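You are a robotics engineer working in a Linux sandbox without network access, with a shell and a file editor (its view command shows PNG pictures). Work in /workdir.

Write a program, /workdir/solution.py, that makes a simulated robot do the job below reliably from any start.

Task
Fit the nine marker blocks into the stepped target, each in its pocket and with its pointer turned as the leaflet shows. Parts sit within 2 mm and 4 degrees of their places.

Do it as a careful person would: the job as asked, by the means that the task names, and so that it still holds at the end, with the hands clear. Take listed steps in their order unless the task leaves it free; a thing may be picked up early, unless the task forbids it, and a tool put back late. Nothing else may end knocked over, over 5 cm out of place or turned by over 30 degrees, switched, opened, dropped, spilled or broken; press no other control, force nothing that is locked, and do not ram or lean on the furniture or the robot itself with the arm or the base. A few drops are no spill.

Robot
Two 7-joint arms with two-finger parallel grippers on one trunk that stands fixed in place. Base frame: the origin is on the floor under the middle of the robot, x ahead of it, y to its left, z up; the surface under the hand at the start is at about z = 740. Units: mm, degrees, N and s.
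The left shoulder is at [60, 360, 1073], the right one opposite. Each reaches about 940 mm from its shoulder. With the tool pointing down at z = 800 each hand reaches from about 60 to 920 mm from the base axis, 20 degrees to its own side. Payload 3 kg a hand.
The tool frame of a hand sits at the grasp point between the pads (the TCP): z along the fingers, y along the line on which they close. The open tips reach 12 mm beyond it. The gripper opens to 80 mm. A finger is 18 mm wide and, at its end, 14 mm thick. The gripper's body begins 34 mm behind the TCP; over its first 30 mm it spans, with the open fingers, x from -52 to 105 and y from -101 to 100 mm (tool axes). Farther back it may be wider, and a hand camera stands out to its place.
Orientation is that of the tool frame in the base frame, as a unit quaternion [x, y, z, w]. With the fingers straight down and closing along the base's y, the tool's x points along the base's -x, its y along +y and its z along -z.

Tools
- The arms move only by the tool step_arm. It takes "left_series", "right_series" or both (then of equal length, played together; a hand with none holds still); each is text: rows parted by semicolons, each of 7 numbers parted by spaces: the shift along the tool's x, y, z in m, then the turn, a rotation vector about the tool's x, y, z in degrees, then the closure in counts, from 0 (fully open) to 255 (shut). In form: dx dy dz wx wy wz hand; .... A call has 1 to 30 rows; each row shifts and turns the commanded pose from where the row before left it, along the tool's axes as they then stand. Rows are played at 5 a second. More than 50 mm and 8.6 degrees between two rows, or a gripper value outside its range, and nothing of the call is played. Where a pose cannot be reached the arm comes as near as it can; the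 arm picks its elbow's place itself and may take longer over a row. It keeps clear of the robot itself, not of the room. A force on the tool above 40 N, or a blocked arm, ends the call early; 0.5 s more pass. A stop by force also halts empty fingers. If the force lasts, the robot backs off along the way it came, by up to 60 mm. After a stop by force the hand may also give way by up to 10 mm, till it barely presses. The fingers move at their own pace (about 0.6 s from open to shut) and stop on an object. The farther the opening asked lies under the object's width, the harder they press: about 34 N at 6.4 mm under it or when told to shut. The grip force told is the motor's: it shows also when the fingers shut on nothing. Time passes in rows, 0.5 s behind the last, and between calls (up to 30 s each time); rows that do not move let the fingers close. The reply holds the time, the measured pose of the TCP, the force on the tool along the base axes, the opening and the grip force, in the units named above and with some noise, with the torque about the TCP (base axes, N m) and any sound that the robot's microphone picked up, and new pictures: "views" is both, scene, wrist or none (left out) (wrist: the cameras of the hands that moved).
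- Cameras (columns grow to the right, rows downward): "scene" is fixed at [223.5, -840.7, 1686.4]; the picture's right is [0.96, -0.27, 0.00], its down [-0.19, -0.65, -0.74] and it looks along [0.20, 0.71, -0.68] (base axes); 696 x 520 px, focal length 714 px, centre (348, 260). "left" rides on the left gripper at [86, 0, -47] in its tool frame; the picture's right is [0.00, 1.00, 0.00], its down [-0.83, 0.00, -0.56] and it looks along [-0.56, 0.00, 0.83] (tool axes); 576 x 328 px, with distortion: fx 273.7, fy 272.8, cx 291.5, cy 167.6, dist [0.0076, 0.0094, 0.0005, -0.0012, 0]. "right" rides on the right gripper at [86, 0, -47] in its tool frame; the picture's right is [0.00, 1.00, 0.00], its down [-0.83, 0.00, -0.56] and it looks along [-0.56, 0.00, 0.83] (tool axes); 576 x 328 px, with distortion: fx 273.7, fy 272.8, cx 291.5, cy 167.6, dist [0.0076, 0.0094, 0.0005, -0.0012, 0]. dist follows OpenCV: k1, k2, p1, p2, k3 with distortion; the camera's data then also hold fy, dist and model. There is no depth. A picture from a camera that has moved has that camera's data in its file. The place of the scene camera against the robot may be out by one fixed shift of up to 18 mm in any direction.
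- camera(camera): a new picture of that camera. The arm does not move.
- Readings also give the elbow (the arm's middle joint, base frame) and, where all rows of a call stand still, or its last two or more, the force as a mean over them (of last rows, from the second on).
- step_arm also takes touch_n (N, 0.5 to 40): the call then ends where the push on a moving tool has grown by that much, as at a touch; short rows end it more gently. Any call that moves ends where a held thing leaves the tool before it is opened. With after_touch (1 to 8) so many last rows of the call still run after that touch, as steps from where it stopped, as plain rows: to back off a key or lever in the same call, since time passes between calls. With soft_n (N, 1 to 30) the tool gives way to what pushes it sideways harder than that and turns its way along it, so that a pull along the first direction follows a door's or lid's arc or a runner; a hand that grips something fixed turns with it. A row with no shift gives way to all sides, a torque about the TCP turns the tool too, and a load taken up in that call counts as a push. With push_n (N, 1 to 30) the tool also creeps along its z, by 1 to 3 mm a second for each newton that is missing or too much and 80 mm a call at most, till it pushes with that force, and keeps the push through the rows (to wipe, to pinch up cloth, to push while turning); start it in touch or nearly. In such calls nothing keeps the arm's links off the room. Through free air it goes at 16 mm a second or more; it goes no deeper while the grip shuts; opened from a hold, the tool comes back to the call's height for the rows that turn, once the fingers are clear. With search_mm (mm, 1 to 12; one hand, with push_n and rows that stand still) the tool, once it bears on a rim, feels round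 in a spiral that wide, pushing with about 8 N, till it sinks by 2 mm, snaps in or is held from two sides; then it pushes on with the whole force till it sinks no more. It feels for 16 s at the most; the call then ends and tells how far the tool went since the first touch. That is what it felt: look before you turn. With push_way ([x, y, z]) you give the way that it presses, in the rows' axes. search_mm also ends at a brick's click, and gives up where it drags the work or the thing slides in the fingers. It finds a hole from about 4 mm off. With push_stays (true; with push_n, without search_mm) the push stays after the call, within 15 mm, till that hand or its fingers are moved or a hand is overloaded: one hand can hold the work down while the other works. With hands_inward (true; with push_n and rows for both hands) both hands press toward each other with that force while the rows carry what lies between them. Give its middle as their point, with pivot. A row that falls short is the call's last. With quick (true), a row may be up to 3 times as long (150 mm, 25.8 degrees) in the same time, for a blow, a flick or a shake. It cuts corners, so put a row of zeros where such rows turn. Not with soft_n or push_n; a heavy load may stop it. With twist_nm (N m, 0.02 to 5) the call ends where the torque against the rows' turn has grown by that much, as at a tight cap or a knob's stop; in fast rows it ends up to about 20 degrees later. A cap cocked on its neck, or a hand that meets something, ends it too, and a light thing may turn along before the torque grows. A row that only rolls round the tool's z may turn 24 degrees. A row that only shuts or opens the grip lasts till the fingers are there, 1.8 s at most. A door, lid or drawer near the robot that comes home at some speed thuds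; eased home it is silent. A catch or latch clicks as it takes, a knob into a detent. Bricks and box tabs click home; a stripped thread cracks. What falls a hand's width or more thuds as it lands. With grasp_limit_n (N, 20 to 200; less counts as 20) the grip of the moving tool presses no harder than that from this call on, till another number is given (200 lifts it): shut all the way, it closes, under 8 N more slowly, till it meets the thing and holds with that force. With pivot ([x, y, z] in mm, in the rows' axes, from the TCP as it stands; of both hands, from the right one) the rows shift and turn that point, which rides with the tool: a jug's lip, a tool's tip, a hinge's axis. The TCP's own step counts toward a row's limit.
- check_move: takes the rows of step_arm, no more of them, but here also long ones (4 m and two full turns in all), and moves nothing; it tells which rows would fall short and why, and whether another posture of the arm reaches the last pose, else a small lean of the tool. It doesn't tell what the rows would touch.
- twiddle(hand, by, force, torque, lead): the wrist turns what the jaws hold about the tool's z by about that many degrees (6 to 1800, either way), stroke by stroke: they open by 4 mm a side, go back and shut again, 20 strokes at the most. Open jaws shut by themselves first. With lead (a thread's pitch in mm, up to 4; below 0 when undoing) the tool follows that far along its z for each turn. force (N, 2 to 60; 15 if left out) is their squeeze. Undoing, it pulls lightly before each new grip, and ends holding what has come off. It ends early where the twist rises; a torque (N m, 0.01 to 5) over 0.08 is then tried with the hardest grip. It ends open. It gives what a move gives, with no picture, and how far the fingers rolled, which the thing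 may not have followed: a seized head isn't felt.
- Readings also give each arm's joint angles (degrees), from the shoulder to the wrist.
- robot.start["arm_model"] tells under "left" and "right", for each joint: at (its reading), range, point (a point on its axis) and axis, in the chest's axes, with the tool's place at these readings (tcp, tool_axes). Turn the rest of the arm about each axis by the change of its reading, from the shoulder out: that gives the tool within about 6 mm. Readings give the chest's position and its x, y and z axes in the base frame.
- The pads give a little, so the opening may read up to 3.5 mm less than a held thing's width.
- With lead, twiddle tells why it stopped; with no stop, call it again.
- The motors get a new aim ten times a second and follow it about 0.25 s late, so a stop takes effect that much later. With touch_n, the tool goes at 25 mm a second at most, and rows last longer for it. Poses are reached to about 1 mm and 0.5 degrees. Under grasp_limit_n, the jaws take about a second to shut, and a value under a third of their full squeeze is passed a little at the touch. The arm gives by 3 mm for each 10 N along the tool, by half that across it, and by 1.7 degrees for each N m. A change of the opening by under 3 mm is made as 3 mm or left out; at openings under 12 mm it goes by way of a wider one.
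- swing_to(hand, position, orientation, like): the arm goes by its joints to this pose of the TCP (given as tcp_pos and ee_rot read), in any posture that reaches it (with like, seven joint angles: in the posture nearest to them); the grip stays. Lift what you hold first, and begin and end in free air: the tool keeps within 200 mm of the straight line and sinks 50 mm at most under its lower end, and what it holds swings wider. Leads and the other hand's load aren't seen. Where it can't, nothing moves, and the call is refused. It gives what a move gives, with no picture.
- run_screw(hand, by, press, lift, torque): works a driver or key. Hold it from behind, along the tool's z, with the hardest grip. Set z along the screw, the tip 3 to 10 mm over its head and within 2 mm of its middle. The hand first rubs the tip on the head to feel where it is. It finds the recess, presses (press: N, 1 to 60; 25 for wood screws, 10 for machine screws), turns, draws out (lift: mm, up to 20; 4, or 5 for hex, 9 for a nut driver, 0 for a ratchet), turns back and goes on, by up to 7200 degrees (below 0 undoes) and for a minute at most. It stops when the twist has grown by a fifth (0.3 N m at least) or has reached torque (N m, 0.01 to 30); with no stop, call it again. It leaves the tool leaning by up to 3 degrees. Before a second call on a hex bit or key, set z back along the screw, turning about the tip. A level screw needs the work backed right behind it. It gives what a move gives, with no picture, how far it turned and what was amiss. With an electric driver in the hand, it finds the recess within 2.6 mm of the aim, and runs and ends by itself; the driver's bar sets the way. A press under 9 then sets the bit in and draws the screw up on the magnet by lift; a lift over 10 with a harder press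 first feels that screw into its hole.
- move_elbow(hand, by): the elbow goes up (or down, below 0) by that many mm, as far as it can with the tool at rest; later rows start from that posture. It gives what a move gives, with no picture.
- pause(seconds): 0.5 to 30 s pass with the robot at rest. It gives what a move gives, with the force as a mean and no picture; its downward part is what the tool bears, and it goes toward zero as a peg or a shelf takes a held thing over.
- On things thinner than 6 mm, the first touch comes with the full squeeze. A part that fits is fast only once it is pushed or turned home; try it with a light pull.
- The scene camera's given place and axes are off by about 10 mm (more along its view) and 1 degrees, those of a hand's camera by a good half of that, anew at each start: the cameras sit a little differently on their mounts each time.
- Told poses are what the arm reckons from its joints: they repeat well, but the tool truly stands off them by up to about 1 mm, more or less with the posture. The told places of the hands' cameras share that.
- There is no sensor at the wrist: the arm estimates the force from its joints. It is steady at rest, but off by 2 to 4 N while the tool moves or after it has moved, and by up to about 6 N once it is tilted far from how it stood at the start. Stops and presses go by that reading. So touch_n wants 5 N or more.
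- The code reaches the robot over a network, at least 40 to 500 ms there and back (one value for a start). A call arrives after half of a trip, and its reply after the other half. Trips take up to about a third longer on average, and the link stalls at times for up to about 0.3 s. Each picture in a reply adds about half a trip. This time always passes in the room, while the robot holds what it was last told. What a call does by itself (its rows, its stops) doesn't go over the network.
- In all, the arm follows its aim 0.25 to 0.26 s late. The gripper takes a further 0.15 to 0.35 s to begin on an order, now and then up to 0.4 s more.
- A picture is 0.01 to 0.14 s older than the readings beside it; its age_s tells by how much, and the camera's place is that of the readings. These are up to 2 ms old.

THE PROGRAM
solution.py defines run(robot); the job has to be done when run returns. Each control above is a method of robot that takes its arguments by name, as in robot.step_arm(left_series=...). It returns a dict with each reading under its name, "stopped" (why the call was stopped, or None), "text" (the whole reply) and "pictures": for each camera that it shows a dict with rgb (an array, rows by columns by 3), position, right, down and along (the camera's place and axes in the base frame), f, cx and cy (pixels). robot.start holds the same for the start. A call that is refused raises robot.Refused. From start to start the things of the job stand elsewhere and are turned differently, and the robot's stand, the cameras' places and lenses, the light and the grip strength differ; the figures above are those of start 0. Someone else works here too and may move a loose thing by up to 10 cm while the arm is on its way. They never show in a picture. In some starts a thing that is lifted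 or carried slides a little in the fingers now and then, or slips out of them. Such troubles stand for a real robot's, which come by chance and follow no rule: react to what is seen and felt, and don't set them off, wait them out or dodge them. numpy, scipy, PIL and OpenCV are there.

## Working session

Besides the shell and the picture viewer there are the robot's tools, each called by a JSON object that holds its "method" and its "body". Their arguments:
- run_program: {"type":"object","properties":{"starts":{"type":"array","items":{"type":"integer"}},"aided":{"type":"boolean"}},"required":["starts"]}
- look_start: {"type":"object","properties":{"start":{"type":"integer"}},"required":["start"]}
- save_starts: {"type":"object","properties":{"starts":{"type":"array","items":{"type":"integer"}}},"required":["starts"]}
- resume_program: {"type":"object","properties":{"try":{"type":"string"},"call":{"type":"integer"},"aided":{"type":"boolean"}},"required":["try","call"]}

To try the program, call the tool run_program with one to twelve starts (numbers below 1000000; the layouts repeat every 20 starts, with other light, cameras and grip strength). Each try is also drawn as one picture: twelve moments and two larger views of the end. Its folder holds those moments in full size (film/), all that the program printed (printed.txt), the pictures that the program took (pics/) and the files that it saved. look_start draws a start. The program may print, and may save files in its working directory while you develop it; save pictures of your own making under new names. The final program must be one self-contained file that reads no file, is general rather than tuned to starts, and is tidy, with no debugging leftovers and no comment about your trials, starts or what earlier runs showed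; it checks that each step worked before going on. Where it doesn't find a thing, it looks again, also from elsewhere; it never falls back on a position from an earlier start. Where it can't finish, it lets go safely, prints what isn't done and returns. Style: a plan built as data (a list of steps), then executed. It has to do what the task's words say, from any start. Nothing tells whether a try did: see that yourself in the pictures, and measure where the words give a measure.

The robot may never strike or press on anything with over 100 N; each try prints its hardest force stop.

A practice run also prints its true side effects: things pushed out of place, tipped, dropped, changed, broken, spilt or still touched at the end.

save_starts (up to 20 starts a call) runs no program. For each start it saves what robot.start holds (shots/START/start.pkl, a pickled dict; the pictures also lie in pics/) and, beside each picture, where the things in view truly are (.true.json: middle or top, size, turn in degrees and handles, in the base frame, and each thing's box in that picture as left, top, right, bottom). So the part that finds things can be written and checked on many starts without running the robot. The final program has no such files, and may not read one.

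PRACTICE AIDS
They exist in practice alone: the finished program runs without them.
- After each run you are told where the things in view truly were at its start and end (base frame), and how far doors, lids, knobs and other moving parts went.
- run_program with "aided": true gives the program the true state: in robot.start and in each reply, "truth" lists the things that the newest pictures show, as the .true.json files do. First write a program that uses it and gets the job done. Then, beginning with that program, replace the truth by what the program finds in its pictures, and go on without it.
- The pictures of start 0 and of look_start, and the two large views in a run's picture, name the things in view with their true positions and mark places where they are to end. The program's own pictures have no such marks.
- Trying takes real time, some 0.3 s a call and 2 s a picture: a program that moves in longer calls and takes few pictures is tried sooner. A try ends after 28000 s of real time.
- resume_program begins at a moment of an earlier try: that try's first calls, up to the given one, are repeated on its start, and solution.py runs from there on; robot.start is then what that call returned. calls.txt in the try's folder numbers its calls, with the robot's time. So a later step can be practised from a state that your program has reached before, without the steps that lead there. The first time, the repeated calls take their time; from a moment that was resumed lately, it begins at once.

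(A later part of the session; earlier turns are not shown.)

```bash
cd /workdir && cat src/3_hand.py src/4_planner.py
```

```text
# ---------------------------------------------------------------------------------------------
# A hand
# ---------------------------------------------------------------------------------------------

WIDE, SHUT = 80, 0
ROW_LENGTH, ROW_ANGLE, ROWS_A_CALL = 40.0, 8.0, 30
CAMERA_MOUNT = step(86, 0, -47, ry=-34.2) @ step(rz=90)
UPPER_ARM, UPPER_ARM_KINK, FOREARM, FOREARM_KINK = 326.6, 14.6, 392.8, 12.1
WRIST_BEHIND_TOOL, WRIST_OFFSET, WRIST_REACH = 207.0, 88.0, (225.0, 712.0)
YAW_RANGE, LEAST_WRIST_BEND = 155.0, -20.0
REST_POSITION, REST_JOINTS = (500, 640, 900), [-32, 13, 0, 128, 0, 39, -32]


class Trouble(Exception):
    """Something went otherwise than planned."""


def downward(position=(0, 0, 0), yaw=0.0, lean=0.0):
    """A tool pose with the fingers down; leaning, they point away from the camera's side."""
    return step(*position, rz=yaw) @ step(ry=180 - lean)


class Hand:
    def __init__(self, robot, side):
        self.robot, self.side, self.sign = robot, side, 1 if side == "left" else -1
        self.shoulder = np.add(robot.start["chest position"], (60, 360 * self.sign, 0))
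        self.rest = downward(np.multiply(REST_POSITION, (1, self.sign, 1)))
        self.mount, self.white_gain = CAMERA_MOUNT, np.ones(3, np.float32)
        self.read(robot.start)
        self.asked_opening = WIDE

    def read(self, reply):
        rotation = Rotation.from_quat(reply[f"{self.side}_ee_rot"]).as_matrix()
        self.pose = pose_of(rotation, reply[f"{self.side}_tcp_pos"])
        self.opening = reply[f"{self.side}_grip_width"]
        self.joints = reply[f"{self.side}_joint angles"]
        self.elbow = np.array(reply[f"{self.side}_elbow"])

    def command(self, control, **arguments):
        """Call a control that moves the arm; tells why it was stopped, if it was."""
        try:
            reply = getattr(self.robot, control)(**arguments)
        except self.robot.Refused as refusal:
            raise Trouble(f"the {self.side} arm refused to move: {refusal}") from refusal
        self.read(reply)
        return reply["stopped"]

    def middle_yaw(self, tool):
        """The tool's yaw at which the last joint is in the middle of its range."""
        outward = tool[:3, 3] - self.shoulder
        return np.degrees(np.arctan2(outward[1], outward[0])) - 45 * self.sign

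    def yaw(self, tool):
        middle = self.middle_yaw(tool)
        return middle + wrap(np.degrees(np.arctan2(-tool[0, 1], tool[1, 1])) - middle)

    def wrist(self, tool):
        """Where the forearm ends, from the shoulder."""
        behind = tool[:3, 3] - WRIST_BEHIND_TOOL * tool[:3, 2] - self.shoulder
        across = behind - (behind @ tool[:3, 2]) * tool[:3, 2]
        return behind - WRIST_OFFSET * across / np.linalg.norm(across)

    def bends(self, tool):
        """The second and the sixth joint with the elbow up; near zero each upsets the posture."""
        wrist = self.wrist(tool)
        out, reach = np.hypot(*wrist[:2]), np.linalg.norm(wrist)
        cosines = [(reach ** 2 + near ** 2 - far ** 2) / (2 * reach * near)
                   for near, far in ((UPPER_ARM, FOREARM), (FOREARM, UPPER_ARM))]
        at_shoulder, at_wrist = np.degrees(np.arccos(np.clip(cosines, -1, 1)))
        slope = np.degrees(np.arctan2(out, wrist[2]))
        lean = np.degrees(np.arctan2(tool[:2, 2] @ wrist[:2] / out, -tool[2, 2]))
        return slope - at_shoulder - UPPER_ARM_KINK, 180 - lean - slope - at_wrist - FOREARM_KINK

    def spare_reach(self, tool):
        """How far a pose is inside the arm's limits, in mm or half degrees; below zero if not."""
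        reach = np.linalg.norm(self.wrist(tool))
        return min(reach - WRIST_REACH[0], WRIST_REACH[1] - reach,
                   2 * (self.bends(tool)[1] - LEAST_WRIST_BEND),
                   2 * (YAW_RANGE - abs(self.yaw(tool) - self.middle_yaw(tool))))

    def trace(self, waypoints, length=ROW_LENGTH, angle=ROW_ANGLE):
        """Poses along straight legs; the tool turns the way round that the last joint allows."""
        poses = [waypoints[0]]
        for start, end in zip(waypoints, waypoints[1:]):
            shift, turn = end[:3, 3] - start[:3, 3], self.yaw(end) - self.yaw(start)
            tip = step_between(start, step(rz=-turn) @ end)[3:]
            count = max(np.linalg.norm(shift) / length, (abs(turn) + np.linalg.norm(tip)) / angle)
            for share in np.linspace(0, 1, int(count) + 2)[1:]:
                turned = step(rz=share * turn) @ start @ step(0, 0, 0, *share * tip)
                poses.append(pose_of(turned[:3, :3], start[:3, 3] + share * shift))
        return poses

    def series(self, poses):
        closure = round(255 * (1 - self.asked_opening / WIDE))
        rows = [step_between(*pair) / (1000, 1000, 1000, 1, 1, 1) for pair in zip(poses, poses[1:])]
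        text = ";".join(" ".join(f"{value:.6f}" for value in row) + f" {closure}" for row in rows)
        return {f"{self.side}_series": text}

    def can_follow(self, waypoints):
        series = self.series(self.trace([self.pose, *waypoints], 400, 60))
        try:
            reply = self.robot.check_move(**series)
        except self.robot.Refused:
            return False
        return f"{self.side} hand would fall short" not in reply

    def play(self, poses, **options):
        """Play the rows between these poses; tells why they were stopped, if they were."""
        for first in range(0, len(poses) - 1, ROWS_A_CALL):
            series = self.series(poses[first:first + ROWS_A_CALL + 1])
            stopped = self.command("step_arm", **series, **options)
            if stopped:
                return stopped
        return None

    def move(self, *waypoints):
        """Go through the waypoints, with a short halt at each so that no corner is cut."""
        poses, goal = [self.pose], waypoints[-1]
        for waypoint in waypoints:
            poses += self.trace([poses[-1], waypoint])[1:] + [waypoint]
        stopped = self.play(poses)
        if not stopped and is_near(self.pose, goal, 10, 3) and not is_near(self.pose, goal, 3, 2):
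            stopped = self.play([self.pose, goal, goal])
        if stopped or not is_near(self.pose, goal, 5, 2.5):
            raise Trouble(f"the {self.side} hand did not arrive: {stopped or 'it fell short'}")

    def feel_to(self, goal, force):
        """Go slowly toward a pose, until something pushes back with that force."""
        self.play(self.trace([self.pose, goal], length=5), touch_n=force)

    def feel_for_hole(self, force):
        """Bearing on a rim, feel round for the hole and push down into it."""
        down = [float(part) for part in -self.pose[2, :3]]
        self.play([self.pose] * 3, push_n=force, push_way=down, search_mm=4)

    def raise_elbow(self):
        """Bring the elbow back up if it has drifted round to one side."""
        across = np.cross(UP, self.wrist(self.pose))
        if abs((self.elbow - self.shoulder) @ across) > 70 * np.linalg.norm(across):
            self.command("move_elbow", hand=self.side, by=200)

    def is_wound_up(self):
        return max(abs(self.joints[0]), abs(self.joints[2])) > 95

    def swing_to_rest(self):
        """Go to rest by the joints, into the posture that leaves them the most room."""
        orientation = Rotation.from_matrix(self.rest[:3, :3]).as_quat()
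        self.command("swing_to", hand=self.side, position=self.rest[:3, 3].tolist(),
                     orientation=orientation.tolist(), like=REST_JOINTS)

    def set_opening(self, opening):
        """Open or shut the fingers, and wait until they stand still."""
        self.asked_opening = opening
        for _ in range(4):
            before = self.opening
            self.play([self.pose] * 3)
            if abs(self.opening - before) < 0.5 or abs(self.opening - opening) < 1.5:
                return

    def is_gripping(self):
        """Whether the fingers are shut on something as wide as a block."""
        return self.asked_opening == SHUT and abs(self.opening - 2 * BLOCK_HALF + 1) < 2.5

    def look(self):
        return View(self, self.robot.camera(camera=self.side)["pictures"][self.side])

    def viewpoint(self, point, distance, yaw, lean):
        """The tool pose at which the camera looks at a point from that far off."""
        camera = downward(yaw=yaw, lean=lean) @ self.mount
        return downward(point - distance * camera[:3, 2] - camera[:3, 3], yaw, lean)

    def calibrate(self, views, targets):
        """Set the camera's mount so that its views agree on the target; returns the target."""
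        seen = [np.linalg.inv(view.camera) @ target for view, target in zip(views, targets)]
        level = step(*targets[0][:2, 3], BENCH_Z, rz=heading(targets[0]))

        def misfit(values):
            mount, target = CAMERA_MOUNT @ step(*values[:6]), level @ step(*values[6:])
            errors = [step_between(target, view.tool @ mount @ relative)
                      for view, relative in zip(views, seen)]
            return np.r_[np.ravel(np.divide(errors, (0.5, 0.5, 0.5, 0.25, 0.25, 0.15))),
                         values / (5, 5, 5, 0.5, 0.5, 0.5, 50, 50, 1, 0.3, 0.3, 10)]

        values = least_squares(misfit, np.zeros(12)).x
        self.mount = CAMERA_MOUNT @ step(*values[:6])
        return level @ step(*values[6:])

    def balance_white(self, view, target):
        """Scale the camera's colours so that the target's pale rims come out neutral."""
        edges = in_sight(view, target_edges(), target, target_boxes(target))
        pixels = view.project(transform(target, edges.at + 1.5 * edges.rise))
        pale = [np.median(sample(np.float32(view.raw[..., i]), pixels)) for i in range(3)]
        self.white_gain = np.float32(190 / np.array(pale))

# ---------------------------------------------------------------------------------------------
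# What is known of the bench
# ---------------------------------------------------------------------------------------------

MAT_LOW, MAT_HIGH = (-300, -330), (400, 330)


class Bench:
    def __init__(self):
        self.target = self.leaflet = None
        self.blocks = {}
        self.lost = {}  # for each block that has to be looked for, where it was last

    def seat(self, colour):
        return self.target @ seat(colour)

    def is_seated(self, colour):
        return colour in self.blocks and is_near(self.blocks[colour], self.seat(colour), 4, 6)

    def loose(self):
        return [colour for colour in self.blocks if not self.is_seated(colour)]

    def note(self, colour, pose):
        self.lost.pop(colour, None)
        self.blocks[colour] = pose
        if self.is_seated(colour):
            self.blocks[colour] = self.seat(colour)

    def lose(self, colour):
        if colour in self.blocks:
            self.lost[colour] = self.blocks.pop(colour)[:3, 3]

    def block_boxes(self, *without):
        return [block_box(pose) for colour, pose in self.blocks.items() if colour not in without]

    def fixtures(self):
        boxes = [box(step(z=BENCH_Z), (0, -900, -50), (1500, 900, 0))]
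        if self.target is not None:
            boxes += target_boxes(self.target) + beyond_mat_boxes(self.target)
        if self.leaflet is not None:
            boxes += leaflet_boxes(self.leaflet)
        return boxes

    def obstacles(self, *without):
        return self.fixtures() + self.block_boxes(*without)

    def observe(self, view, centre, held=None):
        """Bring the blocks up to date with a picture; returns those that it shows for certain."""
        seen = set()
        for colour in [colour for colour in self.blocks if colour != held]:
            fit = fit_resting_block(view, colour, self.blocks[colour], self.obstacles(colour))
            if fit.points >= 45 and fit.support > 0.75:
                self.note(colour, fit.pose)
                seen.add(colour)
            elif fit.points >= 30 and fit.support < 0.4:
                self.lose(colour)
        return seen | self.discover(view, centre, 280, set(LEAFLET) - seen - {held})

    def discover(self, view, centre, size, wanted):
        """Note those of the wanted blocks that lie face up on a square of the bench."""
        found = set()
        for colour, pose, match in spot_blocks(view, step(*centre[:2], BENCH_Z + BLOCK_HEIGHT), size):
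            if match > 0.68 and colour in wanted - found:
                fit = fit_resting_block(view, colour, pose, self.obstacles(colour))
                room = clearance([block_box(fit.pose)], self.obstacles(colour))
                if fit.points >= 45 and fit.support > 0.7 and room > -5:
                    self.note(colour, fit.pose)
                    found.add(colour)
        return found

    def strays(self, view, colour):
        """(point, pixels) for each patch of a block's colour on the mat that nothing explains."""
        card = np.array(list(product([0], (-LEAFLET_HALF_WIDTH, 0, LEAFLET_HALF_WIDTH),
                                     np.linspace(15, LEAFLET_LENGTH, 5))))
        shapes = [transform(self.leaflet @ step(ry=LEAFLET_LEAN), card)]
        shapes += [transform(pose, BLOCK_CORNERS * 1.05) for other, pose in self.blocks.items()
                   if abs(hue_and_saturation(other)[0] - hue_and_saturation(colour)[0]) < 15]
        for pixels in patches(view, colour, shapes):
            point = intersect([view], [pixels])
            place = transform(np.linalg.inv(self.target), point[None])[0, :2]
            width = np.ptp(pixels, axis=0).max() / view.focal[0] * np.linalg.norm(view.eye - point)
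            if (place > MAT_LOW).all() and (place < MAT_HIGH).all() and 15 < width < 130:
                yield point, pixels


# ---------------------------------------------------------------------------------------------
# Choosing grips, moves and routes
# ---------------------------------------------------------------------------------------------

PICK_OPENING, RELEASE_OPENING = 50, 47
HOVER_TO_PICK, HOVER_TO_PLACE = 60.0, 45.0
FINGER_ROOM, BODY_ROOM, TRAVEL_ROOM = (2.0, 8.0), (4.0, 15.0), (3.0, 15.0)  # least and ample
LEANS, STEEP_LEANS = (0, 8, -8, 15, -15, 22, -22, 30, -30), (40, -40, 50, -50)
MAT_SPOTS = list(product(range(-210, 50, 35), range(-210, 211, 35)))

# In a cramped place the hand keeps off the block's middle: along its sides, upward, or sideways,
# so that one finger pushes the block to the other as they shut.
OFFSETS = sorted(product((0, -9, 9), (0, -7, 7, -15, 15), (0, 4)), key=np.linalg.norm)

# Tilts at which a block is let go on the mat, the best first: it then comes to rest face up, on
# its side or face down. A block that has fallen is so turned face up in one or two moves.
RELEASE_TILTS = (0, 12, -12, 24, -24, 34, -34, 90, -90, 100, -100, 108, -108, 180)

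# `tool` is the tool's pose in the block's frame once the fingers are shut on it.
Grip = namedtuple("Grip", "hand tool sideways")
Move = namedtuple("Move", "colour grip goal")


def backed(tool, distance):
    """The tool drawn back as steeply upward as it can go without moving across its pads."""
    way = tool[2, :3] * (1, 0, 1)
    return tool @ step(*distance * way / np.linalg.norm(way))


def approach_pose(block, grip):
    return block @ grip.tool @ step(y=grip.sideways)


def approach_opening(grip):
    return PICK_OPENING + 2 * abs(grip.sideways)


def grips(hands, block, offsets):
    """(awkwardness, grip) with the pads on two opposite sides and their tips at the middle."""
    leans = LEANS if tilt(block) < 6 else LEANS + STEEP_LEANS
    for across in (way for way in SIDEWAYS if abs(block[2, :3] @ way) < 0.6):
        up = max((way for way in (*SIDEWAYS, UP, -UP) if way @ across == 0),
                 key=lambda way: block[2, :3] @ way)
        centre = BLOCK_MIDDLE @ pose_of(np.c_[np.cross(across, up), across, up], 0)
        for (along, sideways, above), lean, hand in product(offsets, leans, hands):
            slant = np.sin(np.radians(lean))
            tips = downward((along + 5 * slant, 0, above + 9 * abs(slant)), lean=lean)
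            awkward = 0.8 * abs(lean) + 2 * abs(along) + 2 * abs(sideways) + (4 + abs(lean)) * above
            yield awkward, Grip(hand, centre @ tips @ step(z=-12), sideways)


def pose_cost(hand, tool, opening, obstacles):
    """How awkward it is to come down to a tool pose from above; infinite if it cannot be done."""
    reach = min(hand.spare_reach(tool), hand.spare_reach(backed(tool, HOVER_TO_PICK)))
    if reach < 0 or tilt(tool) < 125:
        return np.inf
    shoulder, wrist = hand.bends(backed(tool, HOVER_TO_PICK))
    cost = (0.4 * max(0, 50 - reach) + 0.05 * abs(hand.yaw(tool))
            + 2 * max(0, 14 - shoulder) + max(0, 20 - wrist))
    for shape, (least, ample) in ((BODY_BOXES, BODY_ROOM), (finger_boxes(opening), FINGER_ROOM)):
        room = clearance(placed(tool, shape) + placed(backed(tool, 40), shape), obstacles, ample)
        if room < least:
            return np.inf
        cost += 25 * (ample - room) / (ample - least)
    return cost


def pick_cost(block, grip, obstacles):
    tool = approach_pose(block, grip)
    pushed = block_box(raised(tool @ np.linalg.inv(grip.tool), 4))
    if grip.sideways and clearance([pushed], obstacles) < 2:
        return np.inf
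    return pose_cost(grip.hand, tool, approach_opening(grip), obstacles)


def ranked(options):
    """The possible ones of these (cost, option) pairs, the cheapest first."""
    return sorted((pair for pair in options if pair[0] < np.inf), key=lambda pair: pair[0])


def letting_go(held, goal, obstacles):
    """Of these (cost, grip) pairs, those with which a block can be let go at a goal."""
    return ranked((cost + pose_cost(grip.hand, goal @ grip.tool, RELEASE_OPENING, obstacles), grip)
                  for cost, grip in held)


def tipped(flat, grip, angle):
    """A block's pose on the mat, tilted about the line between the pads."""
    axis = np.round(grip.tool[:3, 1])
    pose = flat @ BLOCK_MIDDLE @ step(0, 0, 0, *angle * axis) @ np.linalg.inv(BLOCK_MIDDLE)
    return raised(pose, BENCH_Z - transform(pose, BLOCK_CORNERS)[:, 2].min())


class Planner:
    def __init__(self, hands, bench):
        self.hands, self.bench = hands, bench

    def holds(self, block, obstacles):
        """The ways to take hold of a block; grips off its middle only where others are tight."""
        found = []
        for offsets in (OFFSETS[:1], OFFSETS[1:]):
            found = ranked(found + [(awkward + pick_cost(block, grip, obstacles), grip)
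                                    for awkward, grip in grips(self.hands, block, offsets)])
            if found and found[0][0] < 45:
                break
        return found

    def at_its_turn(self, colour):
        """The fixed things and the seated blocks as they will be when this block's turn comes."""
        earlier = list(LEAFLET)[:list(LEAFLET).index(colour)]
        return self.bench.fixtures() + [block_box(self.bench.seat(other)) for other in earlier]

    def moves(self, colour):
        """Moves that bring a block nearer to its seat, the best first."""
        bench = self.bench
        block, goal, obstacles = bench.blocks[colour], bench.seat(colour), bench.obstacles(colour)
        others = [other for other in bench.loose() if other != colour]
        for other in others:
            if self.must_make_way(other, colour):
                yield from self.moves_aside(other)
        held = self.holds(block, obstacles)
        if tilt(block) < 60 and clearance([block_box(raised(goal, 15))], obstacles) > 2:
            for _, grip in letting_go(held, goal, obstacles)[:6]:
                yield Move(colour, grip, goal)
        yield from self.moves_aside(colour, held)
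        for (_, grip), other in product(self.holds(block, bench.obstacles(colour, *others))[:1],
                                        others):
            if pick_cost(block, grip, [block_box(bench.blocks[other])]) == np.inf:
                yield from self.moves_aside(other)

    def must_make_way(self, other, colour):
        """Whether a loose block lies on another's seat, or would be shut in once that is taken."""
        block, seated = self.bench.blocks[other], block_box(self.bench.seat(colour))
        room = clearance([block_box(block)], [seated], 130)
        then = self.at_its_turn(colour) + [seated]
        return room < 12 or room < 130 and not any(
            awkward + pick_cost(block, grip, then) < 60
            for awkward, grip in grips(self.hands, block, OFFSETS[:1]))

    def moves_aside(self, colour, held=None):
        """Moves to a free spot on the mat, with the block as nearly face up as may be."""
        obstacles = self.bench.obstacles(colour)
        if held is None:
            held = self.holds(self.bench.blocks[colour], obstacles)
        places = self.staging_places(colour) if held else []
        for angle in RELEASE_TILTS:
            usable = [(cost, grip) for cost, grip in held
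                      if tilt(tipped(step(), grip, angle) @ grip.tool) > 125][:12]
            found = []
            for onward_cost, flat in places:
                options = ranked((onward_cost + cost + pose_cost(grip.hand, goal @ grip.tool,
                                                                 RELEASE_OPENING, obstacles),
                                  Move(colour, grip, goal))
                                 for cost, grip in usable for goal in [tipped(flat, grip, angle)])
                found += options[:1]
                if len(found) > 15:
                    break
            yield from (move for _, move in ranked(found)[:6])

    def staging_places(self, colour):
        """(cost, pose) on the mat from which a block can go straight to its seat."""
        bench, later = self.bench, self.at_its_turn(colour)
        onward = letting_go(grips(self.hands, step(), OFFSETS[:1]), bench.seat(colour), later)[:4]
        obstacles = bench.obstacles(colour) + later
        poses = [spot @ step(rz=turn)
                 for spot, turn in product(self.free_spots(colour)[:12], range(0, 360, 30))]
        costs = [min((cost + pick_cost(pose, grip, obstacles) for cost, grip in onward),
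                     default=np.inf) for pose in poses]
        return [(cost, pose) for cost, pose in zip(costs, poses) if cost < np.inf]

    def free_spots(self, colour):
        """Places on the mat with room round them: the roomiest and then the nearest come first."""
        bench, rated = self.bench, []
        others = bench.obstacles(colour)[1:]
        for x, y in MAT_SPOTS:
            spot = bench.target @ step(x, y, BLOCK_HEIGHT)
            room = clearance([block_box(spot)], others, 60)
            if room > 25:
                rated.append((0.03 * gap(spot, bench.blocks[colour])[0] - room, spot))
        return [spot for _, spot in ranked(rated)]

    def route(self, hand, start, goal, move=None):
        """Waypoints up, across and down that keep the hand and its load clear, or else None."""
        shape, obstacles = finger_boxes(WIDE) + BODY_BOXES, self.bench.obstacles()
        if move:
            shape = [*finger_boxes(PICK_OPENING), *BODY_BOXES, block_box(np.linalg.inv(move.grip.tool))]
            obstacles = self.bench.obstacles(move.colour)
        lowest = min(start[2, 3], goal[2, 3])
        best, (most, ample) = None, TRAVEL_ROOM
        for rise, retreat in sorted(product((0, 25, 50, 90, 150, 230), (0, 70, 140, 220)), key=sum):
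            first, last = (raised(end, max(0, lowest + rise - end[2, 3])) for end in (start, goal))
            crossing = [first, last]
            if retreat:
                turning_point = (first[:3, 3] + last[:3, 3]) / 2
                turning_point[0] = min(first[0, 3], last[0, 3]) - retreat + 70
                if move and turning_point[0] < self.bench.target[0, 3] + MAT_SPOTS[0][0]:
                    continue
                crossing[1:1] = [pose_of(end[:3, :3], turning_point) for end in (first, last)]
            poses = hand.trace(crossing, 20, 8)
            if min(map(hand.spare_reach, poses)) < min(0, hand.spare_reach(start)):
                continue
            sweep = [part for pose in poses for part in placed(pose, shape)]
            room = clearance(sweep, obstacles, ample)
            if room > most + 1:
                best, most = [*crossing, goal], room
            if room >= ample:
                break
        if best is None:
            return None
        return [end for before, end in zip([start, *best], best)
                if end is goal or not is_near(before, end, 2, 1)]
```

```bash
cd /workdir && cat src/5_job.py; cat dev/build.py dev/hooks.py dev/rec.py
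```

```text
# ---------------------------------------------------------------------------------------------
# The job
# ---------------------------------------------------------------------------------------------

OVERVIEW, SEARCH_VIEW, CLOSE_UP = 440.0, 330.0, 200.0
TOUCH, PUSH = 8.0, 12.0
SURVEY_POINTS = ((-90, 150), (110, 170))
SEARCH_POINTS = ((0, 0), (-150, 0), (-150, 220), (40, 220), (200, 270), (150, 60))


class Job:
    def __init__(self, robot):
        self.left, self.right = self.hands = Hand(robot, "left"), Hand(robot, "right")
        self.bench = Bench()
        self.planner = Planner(self.hands, self.bench)
        self.views = []
        self.held = None

    # ----- Getting about

    def use(self, hand):
        """Take the other hand out of this one's way, and this arm into an easy posture."""
        self.park(self.left if hand is self.right else self.right)
        if hand.is_wound_up():
            self.park(hand)
        hand.raise_elbow()

    def park(self, hand):
        """Take a hand to its rest; an arm that is wound up swings there from as high as it gets."""
        if not hand.is_wound_up() and not is_near(hand.pose, hand.rest, 10, 5):
            with suppress(Trouble):
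                self.travel(hand, hand.rest)
        if hand.is_wound_up() or not is_near(hand.pose, hand.rest, 10, 5):
            with suppress(Trouble):
                hand.move(raised(hand.pose, max(0, hand.rest[2, 3] - hand.pose[2, 3])))
            with suppress(Trouble):
                self.travel(hand, raised(hand.rest, 130))
            hand.swing_to_rest()

    def travel(self, hand, goal):
        route = self.planner.route(hand, hand.pose, goal, self.held)
        if route is None:
            raise Trouble(f"there is no clear way for the {hand.side} hand")
        hand.move(*route)

    def look_at(self, hand, point, distance, yaw=0):
        """A picture of a point from about that far off; None if the hand cannot get there."""
        self.use(hand)
        for lean, turn in product((-20, -10, 0, 10, 20), (0, 15, -15)):
            tool = hand.viewpoint(point, distance, yaw + turn, lean)
            room = clearance(placed(tool, finger_boxes(WIDE) + BODY_BOXES), self.bench.obstacles())
            if hand.spare_reach(tool) > 10 and room > 25:
                route = self.planner.route(hand, hand.pose, tool)
                if route and hand.can_follow(route):
                    hand.asked_opening = WIDE
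                    hand.move(*route)
                    return hand.look()
        return None

    def easier_first(self, point):
        """The hands, by how near a point is to the middle of their reach."""
        return sorted(self.hands, key=lambda hand: abs(np.linalg.norm(hand.shoulder - point) - 680))

    def on_bench(self, x, y, z=0.0):
        return (self.bench.target @ step(x, y, z))[:3, 3]

    # ----- Learning the bench

    def find_target(self):
        for x, y, hand in product((620, 780, 480), (120, 320), self.hands):
            view = self.look_at(hand, np.array([x, y * hand.sign, BENCH_Z]), OVERVIEW)
            match, pose = spot_target(view) if view else (0, None)
            if match > 0.62:
                self.bench.target = pose
                return
        raise Trouble("the target is not to be seen")

    def survey(self, hand):
        views = [self.look_at(hand, self.on_bench(x, y * hand.sign), OVERVIEW)
                 for x, y in SURVEY_POINTS]
        if not any(views):
            raise Trouble(f"the {hand.side} hand cannot look over the bench")
        self.views += filter(None, views)

    def locate_leaflet(self):
        for y, hand in product((60, 0, 260), self.hands):
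            leaflet = find_leaflet(self.views, self.bench.target)
            if leaflet is not None:
                self.bench.leaflet = leaflet
                return
            view = self.look_at(hand, self.on_bench(170, y * hand.sign), OVERVIEW)
            self.views += filter(None, [view])
        raise Trouble("the leaflet is not to be seen")

    def calibrate(self, hand):
        views, targets = [], []
        for yaw in (0, 55, -55, 30, -30, 80 * -hand.sign):
            view = self.look_at(hand, self.on_bench(0, 0, MIDDLE_STEP), CLOSE_UP, yaw)
            fit = fit_target(view, self.bench.target, [], rough=True) if view else None
            if fit and fit.support > 0.6:
                views.append(view)
                targets.append(fit.pose)
            if len(views) == 3:
                hand.balance_white(views[0], targets[0])
                self.bench.target = hand.calibrate(views, targets)
                self.views += views
                return
        raise Trouble(f"the {hand.side} camera does not make out the target")

    def locate_blocks(self):
        bench = self.bench
        for view in self.views:
            bench.discover(view, view.eye + (100, 0, 0), 700, set(LEAFLET) - set(bench.blocks))
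        for colour in LEAFLET:
            if colour not in bench.blocks:
                self.seek(colour)

    def seek(self, colour):
        """Look for a block where it was last, then all over the mat; False if it is not found."""
        points = [self.bench.lost.pop(colour)] if colour in self.bench.lost else []
        points += [self.on_bench(x, side) for x, y in SEARCH_POINTS for side in sorted({y, -y})]
        for point in points:
            views = (self.look_at(hand, point, SEARCH_VIEW) for hand in self.easier_first(point))
            view = next(filter(None, views), None)
            for place, _ in list(self.bench.strays(view, colour))[:2] if view else []:
                if self.examine(colour, place):
                    return True
        return False

    def examine(self, colour, point):
        """Look at a patch of a block's colour from several sides, and note the block if it is."""
        bench, views, outlines = self.bench, [], []
        for hand, yaw in product(self.easier_first(point), (0, 70, -70, 120, -120)):
            view = self.look_at(hand, point, CLOSE_UP, yaw)
            near = [pixels for place, pixels in (bench.strays(view, colour) if view else [])
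                    if np.linalg.norm(place - point) < 70]
            if view and bench.discover(view, point, 140, {colour}):
                return True
            if view and not near and not views:
                return False
            if near:
                views.append(view)
                outlines.append(near[0])
                pose = fit_outlines(views, outlines) if len(views) >= 3 else None
                if pose is not None:
                    bench.note(colour, fit_fallen_block(views, colour, pose, bench.obstacles()))
                    return True
            if len(views) == 5:
                break
        return False

    # ----- Handling a block

    def fit(self, colour):
        for _ in range(12):
            if colour not in self.bench.blocks and not self.seek(colour):
                raise Trouble(f"the {colour} block is not to be seen")
            for other in list(self.bench.lost):
                self.seek(other)
            if self.bench.is_seated(colour):
                return
            if self.pick(self.approach(colour)):
                self.place()
        raise Trouble(f"the {colour} block does not get to its pocket")

    def approach(self, colour):
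        """Take the first move that the arm can do to its end, and go to above its block."""
        for move in self.planner.moves(colour):
            hand, place = move.grip.hand, move.goal @ move.grip.tool
            pick = approach_pose(self.bench.blocks[move.colour], move.grip)
            above = backed(pick, HOVER_TO_PICK)
            onward = self.planner.route(hand, above, raised(place, HOVER_TO_PLACE), move)
            if onward:
                self.use(hand)
                there = self.planner.route(hand, hand.pose, above)
                if there and hand.can_follow([*there, pick, above, *onward, place]):
                    hand.asked_opening = approach_opening(move.grip)
                    hand.move(*there)
                    hand.raise_elbow()
                    return move
        self.bench.lose(colour)
        raise Trouble(f"there is no way to move the {colour} block")

    def pick(self, move):
        """Look at the block, take it and lift it; False if it no longer lies as was planned for."""
        colour, hand, bench = move.colour, move.grip.hand, self.bench
        expected = bench.blocks[colour]
        bench.observe(hand.look(), expected[:3, 3])
        if (colour not in bench.blocks or not is_near(bench.blocks[colour], expected, 8, 8)
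                or pick_cost(bench.blocks[colour], move.grip, bench.obstacles(colour)) == np.inf):
            return False
        tool = approach_pose(bench.blocks[colour], move.grip)
        hand.move(backed(tool, 32))
        hand.feel_to(tool, TOUCH)
        if not is_near(hand.pose, tool, 2.5, 2):
            bench.lose(colour)
            raise Trouble(f"the fingers met something on the way down to the {colour} block")
        self.held = move
        hand.set_opening(SHUT)
        self.check_grip()
        hand.move(backed(hand.pose, HOVER_TO_PICK))
        self.measure_grip(hand.look())
        return True

    def check_grip(self):
        if not self.held.grip.hand.is_gripping():
            raise Trouble(f"the {self.held.colour} block is not in the fingers")

    def measure_grip(self, view):
        """See how the held block sits in the fingers; False if the picture leaves that open."""
        self.check_grip()
        colour, grip, _ = self.held
        fit = fit_held_block(view, colour, view.tool @ np.linalg.inv(grip.tool))
        if fit.support > 0.7:
            grip = grip._replace(tool=np.linalg.inv(fit.pose) @ view.tool)
            self.held = self.held._replace(grip=grip)
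        self.bench.blocks[colour] = view.tool @ np.linalg.inv(grip.tool)
        return fit.support > 0.7

    def release_pose(self, goal):
        """Where the tool has to be to let the block go at a goal, gripped as it now is."""
        colour, grip, _ = self.held
        tool, obstacles = goal @ grip.tool, self.bench.obstacles(colour)
        shape = [block_box(raised(goal, RIM_HEIGHT + 5)),
                 *placed(tool, BODY_BOXES + finger_boxes(RELEASE_OPENING))]
        if grip.hand.spare_reach(tool) < -8 or clearance(shape, obstacles) < -1:
            raise Trouble(f"there is no longer room to let the {colour} block go as planned")
        return tool

    def place(self):
        """Carry the held block to its goal, let it go there and see how it lies."""
        colour, grip, goal = self.held
        hand = grip.hand
        self.travel(hand, raised(self.release_pose(goal), HOVER_TO_PLACE))
        if is_near(goal, self.bench.seat(colour), 1, 1):
            self.insert()
        else:
            self.put_on_mat()
        hand.set_opening(RELEASE_OPENING)
        self.held = None
        self.bench.note(colour, goal)
        hand.move(raised(hand.pose, HOVER_TO_PLACE))
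        if colour not in self.bench.observe(hand.look(), goal[:3, 3]):
            self.bench.lose(colour)

    def put_on_mat(self):
        colour, grip, goal = self.held
        view = grip.hand.look()
        self.measure_grip(view)
        self.bench.observe(view, goal[:3, 3], held=colour)
        grip.hand.feel_to(raised(self.release_pose(goal), -10), TOUCH)

    def insert(self):
        """Lower the held block into its pocket, aiming by a picture that shows them both."""
        colour, hand, bench = self.held.colour, self.held.grip.hand, self.bench
        for _ in range(4):
            view = hand.look()
            if not self.measure_grip(view):
                raise Trouble(f"the {colour} block does not sit in the fingers as it should")
            fit = fit_target(view, bench.target, bench.block_boxes())
            target = fit.pose if fit.support > 0.5 else bench.target
            tool = self.release_pose(target @ seat(colour))
            hand.feel_to(raised(tool, RIM_HEIGHT + 6), TOUCH)
            hand.feel_to(raised(tool, -4), PUSH)
            self.check_grip()
            if 2.5 < hand.pose[2, 3] - tool[2, 3] < RIM_HEIGHT + 3:
                hand.feel_for_hole(PUSH)
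            if hand.pose[2, 3] - tool[2, 3] < 2.5:
                return
            hand.move(raised(tool, HOVER_TO_PLACE))
        raise Trouble(f"the {colour} block does not go into its pocket")

    def recover(self):
        """After trouble: set down what is still held, and take the hands up off the bench."""
        if self.held and not self.held.grip.hand.is_gripping():
            colour, hand = self.held.colour, self.held.grip.hand
            self.held = None
            self.bench.note(colour, step(*hand.pose[:2, 3], BENCH_Z + BLOCK_HEIGHT))
            self.bench.lose(colour)
            hand.set_opening(max(PICK_OPENING, hand.opening + 6))
        for hand in self.hands:
            if hand.pose[2, 3] < BENCH_Z + 100:
                with suppress(Trouble):
                    hand.move(backed(hand.pose, 45))
        if self.held:
            self.set_aside()

    def set_aside(self):
        """Put the held block on a free spot of the mat, or failing that down where it is."""
        colour, grip, _ = self.held
        hand = grip.hand
        for move in self.planner.moves_aside(colour, [(0, grip)]):
            tool = move.goal @ grip.tool
            route = self.planner.route(hand, hand.pose, raised(tool, HOVER_TO_PLACE), move)
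            if route and hand.can_follow([*route, tool]):
                self.held = move
                self.place()
                return
        hand.feel_to(raised(hand.pose, BENCH_Z - hand.pose[2, 3]), TOUCH)
        hand.set_opening(PICK_OPENING)
        self.recover()

    def inspect(self):
        """See every block in its pocket; look for any that is not seen there, and fit it anew."""
        point, doubtful = self.on_bench(0, 0, MIDDLE_STEP + BLOCK_HEIGHT), set(LEAFLET)
        for hand, yaw in product(self.easier_first(point), (0, 50, -50)):
            view = self.look_at(hand, point, CLOSE_UP, yaw) if doubtful else None
            if view:
                doubtful -= self.bench.observe(view, point)
        for colour in doubtful:
            self.bench.lose(colour)
        for colour in LEAFLET:
            self.fit(colour)

    def clear_hands(self):
        for hand in self.hands:
            self.park(hand)


# Nothing more is tried after an essential step has failed, except to take the hands clear.
Step = namedtuple("Step", "name action arguments essential")


def build_plan(job):
    return [
        Step("find the target", job.find_target, (), True),
        *(Step(f"look over the {hand.side} half of the bench", job.survey, (hand,), True)
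          for hand in job.hands),
        Step("find the leaflet", job.locate_leaflet, (), True),
        *(Step(f"calibrate the {hand.side} camera", job.calibrate, (hand,), True)
          for hand in reversed(job.hands)),
        Step("place the leaflet more exactly", job.locate_leaflet, (), True),
        Step("find the blocks", job.locate_blocks, (), True),
        *(Step(f"fit the {colour} block", job.fit, (colour,), False) for colour in LEAFLET),
        Step("check every block", job.inspect, (), False),
        Step("take the hands clear", job.clear_hands, (), False),
    ]


def carry_out(job, task, tries=8):
    troubled = False
    for _ in range(tries):
        try:
            if troubled or job.held:
                job.recover()
            task.action(*task.arguments)
            return True
        except Trouble as trouble:
            print(f"{task.name}: {trouble}")
            troubled = True
    return False


def run(robot):
    job = Job(robot)
    *work, finish = build_plan(job)
    for task in work:
        if not carry_out(job, task) and task.essential:
            break
    undone = [] if carry_out(job, finish) else [finish.name]
    undone += [f"fit the {colour} block" for colour in LEAFLET if not job.bench.is_seated(colour)]
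    print("Not done: " + "; ".join(undone) if undone else "All nine blocks are in their pockets.")
import glob,sys
s='\n'.join(open(f).read() for f in sorted(glob.glob('/workdir/src/*.py')))
if 'final' not in sys.argv: s+=open('/workdir/dev/rec.py').read()
open('/workdir/solution.py','w').write(s); compile(s,'solution.py','exec'); print(len(s.splitlines()),'lines')
_G = globals()
_wrap(_G, 'spot_target', lambda r, t, v: _note('spot_target %.2f' % r[0], _p(r[1])))
_wrap(_G, 'find_leaflet', lambda r, t, *a: _note('leaflet', 'NONE' if r is None else _p(r), '%.1fs' % t))
_wrap(_G, 'fit_target', lambda r, t, v, g, *a, **k: _note('  fit_target', _f(step_between(g, r.pose), 2), '%.2f/%d' % r[1:]))
_wrap(_G, 'fit_held_block', lambda r, t, v, c, e: _note('  held', c, _f(step_between(v.tool @ step(z=7), r.pose @ np.linalg.inv(e) @ v.tool @ step(z=7)), 2), '%.2f/%d' % r[1:], 'w', v.opening))
_wrap(Hand, 'calibrate', lambda r, t, h, *a: _note('calibrated', h.side, _f(step_between(CAMERA_MOUNT, h.mount), 2), _p(r), _f(h.white_gain, 2)))
_wrap(Job, 'approach', lambda m, t, j, c: _note('MOVE', m.colour, m.grip.hand.side, 'from', _p(j.bench.blocks[m.colour]), 'to', _p(m.goal), 'yaws %.0f %.0f lean %.0f' % (m.grip.hand.yaw(j.bench.blocks[m.colour] @ m.grip.tool), m.grip.hand.yaw(m.goal @ m.grip.tool), np.degrees(np.arcsin(m.grip.tool[2, 0])) * -1), _f((m.grip.tool @ step(z=12))[:3, 3], 0), m.grip.sideways, '' if is_near(m.goal, j.bench.seat(m.colour), 5, 5) else 'ASIDE', _f(m.grip.hand.joints, 0), '%.1fs' % t))
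_wrap(Hand, 'feel_to', lambda r, t, h, g, f: _note('    feel', f, _f(h.pose[:3, 3] - g[:3, 3]), _f(step_between(g, h.pose)[3:]), _R[0].log[-1][2][h.side + '_force'], 'touch' if _R[0].log[-1][2]['stopped'] else ''))
_wrap(Job, 'locate_blocks', lambda r, t, j: _note('blocks', {c: _p(p) for c, p in j.bench.blocks.items()}))
_wrap(Job, 'look_at', lambda r, t, j, h, p, d, y=0: _note('look_at', h.side, _f(p, 0), d, y, 'NONE' if r is None else _p(r.tool)))
_wrap(_G, 'fit_outlines', lambda r, t, v, o: _note('  outlines', len(v), 'NONE' if r is None else _p(r), '%.1fs' % t))
_wrap(Job, 'examine', lambda r, t, j, c, p: _note('EXAMINE', c, _f(p, 0), _p(j.bench.blocks[c]) if r else 'NO', _truth(c)))
_wrap(Job, 'seek', lambda r, t, j, c: r or _note('SEEK FAILED', c, _truth(c)))
def _truth(c):
    for n, k, r in _R[0].log[::-1]:
        if r.get('truth') and n == 'camera':
            return [(x['centre'], x['yaw'], x['tilt']) for x in r['truth'] if x['name'] == 'marker block' and (x['tilt'] or round(x['centre'][2]) not in (752, 764, 780, 796))]
_cmd = Hand.command
def _command(h, control, **k):
    q, p = list(h.joints), h.pose; r = _cmd(h, control, **k)
    if control != 'step_arm': _note('  ' + control, h.side, _f(q, 0), _f(h.joints, 0), _f(step_between(p, h.pose)), r or '')
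    elif 'search_mm' in k: _note('    SEARCH', _f(h.pose[:3, 3] - p[:3, 3]), [l[:200] for l in _R[0].log[-1][2]['text'].split('\n') if 'sank' in l or 'search' in l or 'spiral' in l or 'felt' in l])
    elif 'out of reach' in _R[0].log[-1][2]['text']: _note('  SHORT', _f(h.joints, 0), [l[:200] for l in _R[0].log[-1][2]['text'].split('\n') if 'out of reach' in l])
    return r
Hand.command = _command
_obs = Bench.observe
def _observe(b, v, c, *a, **kw):
    before = dict(b.blocks); seen = _obs(b, v, c, *a, **kw); out = []
    for k in LEAFLET:
        near = k in before and np.linalg.norm(before[k][:3, 3] - c) < 5
        if k in before and k not in b.blocks: out.append(k + ' LOST')
        elif k in b.blocks and k not in before: out.append(k + ' FOUND ' + _p(b.blocks[k]))
        elif k in seen:
            d = gap(before[k], b.blocks[k])
            if near or d[0] > 3 or d[1] > 4: out.append(k + ' ' + _f(step_between(before[k], b.blocks[k])) + (' seated' if b.is_seated(k) else ''))
        elif near: out.append(k + ' UNSURE')
    _note('  observe', len(seen), '; '.join(out)); return seen
Bench.observe = _observe
# ---- artificial drops, for practising the recovery
import os as _os
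if _os.path.exists('/workdir/dev/DROPS'):
    _cfg = eval(open('/workdir/dev/DROPS').read()); _rng = np.random.default_rng(_cfg['seed']); _travel = Job.travel; _dropped = []
    def _drop_travel(j, hand, goal):
        if j.held and _dropped.count(j.held.colour) < _cfg['each'] and len(_dropped) < _cfg['most'] and _rng.random() < _cfg['p']:
            route = j.planner.route(hand, hand.pose, goal, j.held)
            poses = hand.trace([hand.pose, *route], 10, 3)
            over = [i for i, p in enumerate(poses) if np.abs(p[:2, 3] - j.bench.target[:2, 3]).max() < _cfg['near']]
            if over:
                i = over[int(_rng.integers(len(over)))]; _dropped.append(j.held.colour)
                hand.play(hand.trace([hand.pose, *poses[4:i:4], poses[i], raised(poses[i], _cfg.get('up', 0))]))
                hand.set_opening(60); _note('TESTDROP', _p(hand.pose))
                raise Trouble('test drop')
        _travel(j, hand, goal)
    Job.travel = _drop_travel


# ---- dev recorder
import pickle as _pk, time as _tm, traceback as _tb, io as _io, contextlib as _cl
class _Rec:
    def __init__(s, robot):
        s._r = robot; s.start = robot.start; s.Refused = robot.Refused; s.log = [('start', {}, s._pack(robot.start))]; s.t = 0
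    def _pack(s, rep):
        rep = dict(rep)
        if rep.get('pictures'):
            rep['pictures'] = {k: {**p, 'rgb': cv2.imencode('.png', np.asarray(p['rgb']))[1]} for k, p in rep['pictures'].items()}
        return rep
    def __getattr__(s, name):
        def call(**kw):
            try: rep = getattr(s._r, name)(**kw)
            except s.Refused as e:
                s.log.append((name, kw, {'refused': str(e)})); _note('REFUSED', name, str(e)[:200]); raise
            s.log.append((name, kw, s._pack(rep))); s.t = rep.get('time_s', s.t)
            if name == 'check_move':
                for k in rep:
                    if 'short' in k: _note('  check:', str(rep[k])[:200])
            elif rep.get('stopped') and 'as was asked' not in rep['stopped']: _note('  STOP', rep['stopped'][:160])
            return rep
        return call
_TR = []; _R = [None]
def _note(*a):
    _TR.append('%3d %5.0f ' % (len(_R[0].log), _R[0].t) + ' '.join(str(x) for x in a))
def _f(v, n=1): return '[' + ' '.join('%.*f' % (n, x) for x in v) + ']'
def _p(T): return _f([*T[:3, 3], heading(T), np.degrees(np.arccos(np.clip(T[2, 2], -1, 1)))])
def _wrap(owner, name, after):
    f = getattr(owner, name) if not isinstance(owner, dict) else owner[name]
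    def g(*a, **k):
        t = _tm.process_time(); r = f(*a, **k); after(r, _tm.process_time() - t, *a, **k); return r
    setattr(owner, name, g) if not isinstance(owner, dict) else owner.__setitem__(name, g)
exec(open('/workdir/dev/hooks.py').read())
_run = run
def run(robot):
    r = _R[0] = _Rec(robot); t0 = _tm.time(); _TR.clear()
    import builtins
    globals()['print'] = lambda *a: (_note('PRINT', *a), builtins.print(*[str(x)[:110] for x in a]))
    try: _run(r)
    except Exception:
        _note(_tb.format_exc()); builtins.print(_tb.format_exc()[-600:])
    finally:
        _pk.dump(r.log, open('log.pkl', 'wb')); open('trace.txt', 'w').write('\n'.join(_TR) + '\n')
        builtins.print('real %.0f s, cpu %.0f s, robot %.0f s, calls %d' % (_tm.time() - t0, _tm.process_time(), r.t, len(r.log)))
```

```bash
cd /workdir && cat dev/plansim.py && nproc && (time python dev/plansim.py) 2>&1 | tail -40
```

```text
import sys; sys.path.insert(0,'/workdir/dev')
exec(open('/workdir/dev/off.py').read())
for f in sorted(glob.glob('/workdir/src/[345]_*.py')): exec(compile(open(f).read(),f,'exec'))
class FakeRobot:
    class Refused(Exception): pass
    def __init__(s): s.start=pickle.load(open('/workdir/shots/0/start.pkl','rb'))
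Hand.can_follow=lambda s,w:True
Hand.raise_elbow=lambda s:None
def _mv(s,*w): s.pose=w[-1]
Hand.move=_mv
def off(m):
    tip=(m.grip.tool@step(z=12))[:3,3]; return (f'~{m.grip.sideways}' if m.grip.sideways else '')+('+' if np.hypot(*tip[:2])>5 else '')
def settle(g):
    t=tilt(g); want=0 if t<55 else 90 if t<120 else 180
    if abs(t-want)<.5: return g
    ax=np.cross(UP,g[:3,2]); ax/=np.linalg.norm(ax); m=g@BLOCK_MIDDLE
    g=pose_of(step(0,0,0,*ax*(want-t))[:3,:3]@g[:3,:3],m[:3,3])@np.linalg.inv(BLOCK_MIDDLE)
    return raised(g,BENCH_Z-transform(g,BLOCK_CORNERS)[:,2].min())
def simulate(target,leaflet,blocks,verbose=False):
    job=Job(FakeRobot()); b=job.bench; b.target,b.leaflet,b.blocks=target,leaflet,dict(blocks); out=[]; n=0
    for h in job.hands: h.pose=h.rest
    for c in LEAFLET:
        for i in range(9):
            if b.is_seated(c): break
            at=(np.linalg.inv(target)@b.blocks[c])[:2,3].round()
            try: m=job.approach(c)
            except Trouble as t: out.append(f'!!{t} at {at}'); return False,out
            seat_=is_near(m.goal,b.seat(m.colour),5,5); n+=1
            lean=-np.degrees(np.arcsin(np.clip((m.goal@m.grip.tool)[2,0],-1,1))); yaw=m.grip.hand.yaw(m.goal@m.grip.tool)
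            out.append(m.colour[:3]+m.grip.hand.side[0].upper()+('' if seat_ else '*')+(f'^{lean:.0f}' if abs(lean)>1 else '')+(f'@{yaw:.0f}' if seat_ and abs(yaw)>5 else '')+off(m)+(f'T{tilt(m.goal):.0f}' if tilt(m.goal)>1 else ''))
            b.blocks[m.colour]=settle(m.goal); m.grip.hand.pose=raised(m.goal@m.grip.tool,45)
        else: out.append('!!loop '+c); return False,out
    try: job.clear_hands()
    except Trouble as t: out.append(f'!!{t}'); return False,out
    return True,out
def layout(s):
    T=true_target(s); L=true_leaflet(s)
    if L is None: L=T@step(140,-60,rz=-5)
    return T,L,true_blocks(s)
if __name__=='__main__':
    fall='fall' in sys.argv
    for s in [int(a) for a in sys.argv[1:] if a.isdigit()] or range(20):
        t0=time.time(); T,L,B=layout(s)
        if fall:
            B['blue']=settle(B['blue']@step(rx=88)); B['orange']=B['orange']@TURNED_OVER
        ok,out=simulate(T,L,B); print(s,ok,' '.join(out),'%.1fs'%(time.time()-t0))
2
0 True teaR@90 redR pinL@-90 broL*^-15 broR@180 bluR yelR purL oraL^8 greR 1.2s
1 True teaR redR@90 pinR broR@180 bluR yelR*^15 yelR purR oraL greR 1.1s
2 True teaR@90 redR pinL broL bluL yelR purL oraR greR*^15 greR 1.2s
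3 True teaR^8@90 redR pinL broL^-15 bluR purR*^22 yelL purL oraR greR 1.2s
4 True teaL redR^8 pinR broR@180 bluR yelL@-180 purL^-8 oraL^-15 greL* greR 1.2s
5 True teaR^8@90 redL^8 pinL^8 broL^15 bluL yelR^15 purL oraL* oraL greR* greR 1.5s
6 True purL*~-15 teaL redR^-15@180 pinR broL* broL bluR yelR purL oraR greL 2.7s
7 True teaL@-90 redL@-90 pinL broR bluL yelR purR oraL greR^-8@180 0.8s
8 True teaR redR^8 pinL@-90 broR bluR yelR purL oraL*^22 oraL greR 1.2s
9 True teaL redR@180 pinL@-90 broR@180 bluR@180 yelL purR oraL*^-15 oraL greL 1.2s
10 True teaL redL pinR@90 broR@180 bluR yelL purR oraL^8 greL 0.7s
11 True teaL redR pinL* pinL broL@-180 bluR^8 yelR*^15 yelR purL* purL oraL greL 2.0s
12 True teaR^8 redL@-90 pinL broL bluL@-180 yelR purL^-8@-180 oraR greR 0.6s
13 True teaR^-22@180 redL^-22@-180 pinL^15 broL^8 bluL^8 yelL@-180 purL oraL greR* greL^15 1.1s
14 True teaL@-90 redR pinL@-180 broL@-180 bluR yelL purL oraR greL 0.7s
15 True teaL pinR*+ redR@180 pinR broR bluL^-8 yelR@180 purL^-8@-180 oraL greR^-8@180 2.4s
16 True teaR redR pinL^-15 broL bluL yelL purL^-30@-180 oraL greR*^-8 greR 1.2s
17 True teaL redR pinL@-90 broR@180 bluR@180 yelL purL oraL^-15 greR 0.7s
18 True teaL@-90 redR@90 pinL broR bluR yelL purL^-8@-180 oraL greR 0.7s
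19 True teaR^-22 redR@90 pinL broL* broR bluL@-180 yelR@180 purR oraL greL 1.1s

real	0m25.442s
user	0m24.985s
sys	0m0.197s
```

```bash
cd /workdir && (time python dev/plansim.py fall) 2>&1 | cut -c1-220 | tail -26; python dev/build.py; cat dev/DROPS
```

```text
0 True teaR@90 redR pinL@-90 broL*^-15 broR@180 bluR*^28+T12 bluR yelR purL oraL*^32T108 oraL*^26T34 oraL greR 3.1s
1 True teaR redR@90 pinR broR@180 bluR*^28+T12 bluL yelR*^15 yelR purR oraL*^-50T108 oraL*^-51T24 oraR greR 2.7s
2 True teaR@90 redR pinL broL bluL*^28+T12 bluR yelR purL oraL*^30T100 oraL*^28+T12 oraR greR*^15 greR 3.4s
3 True teaR^8@90 redR pinL broL^-15 bluR*^-48T12 bluL purR*^22 yelL purL oraR*^30T100 oraR*^28+T12 oraR greR 3.4s
4 True teaL redR^8 pinR broR@180 bluL*^28+T12 bluR yelL@-180 purL^-8 oraL*^-50T108 oraL*^-44T24 oraR greL* greR 2.8s
5 True teaR^8@90 redL^8 pinL^8 broL^15 bluL*^28+T12 bluL yelR^15 purL oraL*^32T108 oraL*^-48T12 oraL greR* greR 2.9s
6 True purR*^-8~15 teaL redR pinR broL* broL bluR*^28+T12 bluL yelR purR oraR*^30T100 oraL*^28+T12 oraL greL 4.2s
7 True teaL@-90 redL@-90 pinL broR bluL*^-48T12 bluR yelR purR oraL*^30T100 oraL*^28+T12 oraR greR^-8@180 3.0s
8 True teaR redR^8 pinL@-90 broR bluL*^-48T12 bluR yelR purL oraL*^-50T108 oraL*^26+T24 oraL greR 2.4s
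9 True teaL redR@180 pinL@-90 broR@180 bluR*^-48T12 bluR yelL purR oraL*^-15T180 oraL*^-50T108 oraR*^28+T12 oraL greL 3.4s
10 True teaL redL pinR@90 broR@180 bluL*^28+T12 bluR yelL purR oraL*^32T108 oraL*^28+T12 oraR greL 2.7s
11 True teaL redR pinL* pinL broL@-180 bluL*^28+T12 bluR yelR*^15 yelR purL* purL oraL*^30T100 oraL*^28+T12 oraL greL 4.5s
12 True teaR^8 redL@-90 pinL broL bluL*^-48T12 bluR yelR purL^-8@-180 oraL*^30T100 oraR*^28+T12 oraL greR 2.9s
13 True teaR^-22@180 redL^-22@-180 pinL^15 broL^15 bluL*^-48T12 bluL^8 yelL@-180 purL oraR*^30T100 oraR*^28+T12 oraL greR* greL^15 2.6s
14 True teaL@-90 redR pinL@-180 broL@-180 bluR*^28+T12 bluR yelL purL oraL*^30T100 oraL*^28+T12 oraR greL 2.8s
15 True teaL pinR*+ redR@180 pinR broR bluL*^-48T12 bluR yelR@180 purL^-8@-180 oraL*^30T100 oraL*^28+T12 oraL greR^-8@180 4.6s
16 True teaR redR bluL*^-48T34 pinL^-15 broL bluR yelL purL^-30@-180 oraL*^30T100 oraR*^28+T12 oraR greR*^-8 greR 3.4s
17 True teaL redR pinL@-90 broR@180 bluR*^28+T12 bluR yelL purL oraL*^-50T108 oraL*^22T90 oraR*^-48T12 oraR^-8@180 greR 3.2s
18 True teaL@-90 redR@90 pinL broR bluR*^28+T12 bluR yelL purL^-8@-180 oraR*^30T100 oraL*^28+T12 oraL greR 2.7s
19 True teaR^-22 redR@90 pinL broL* broR bluL*^-48T12 bluR yelR@180 purR oraR*^30T100 oraR*^-48T12 oraL greL 5.2s

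real	1m6.297s
user	1m5.670s
sys	0m0.125s
1625 lines
dict(seed=1,p=0.8,each=1,most=7,near=105)
```

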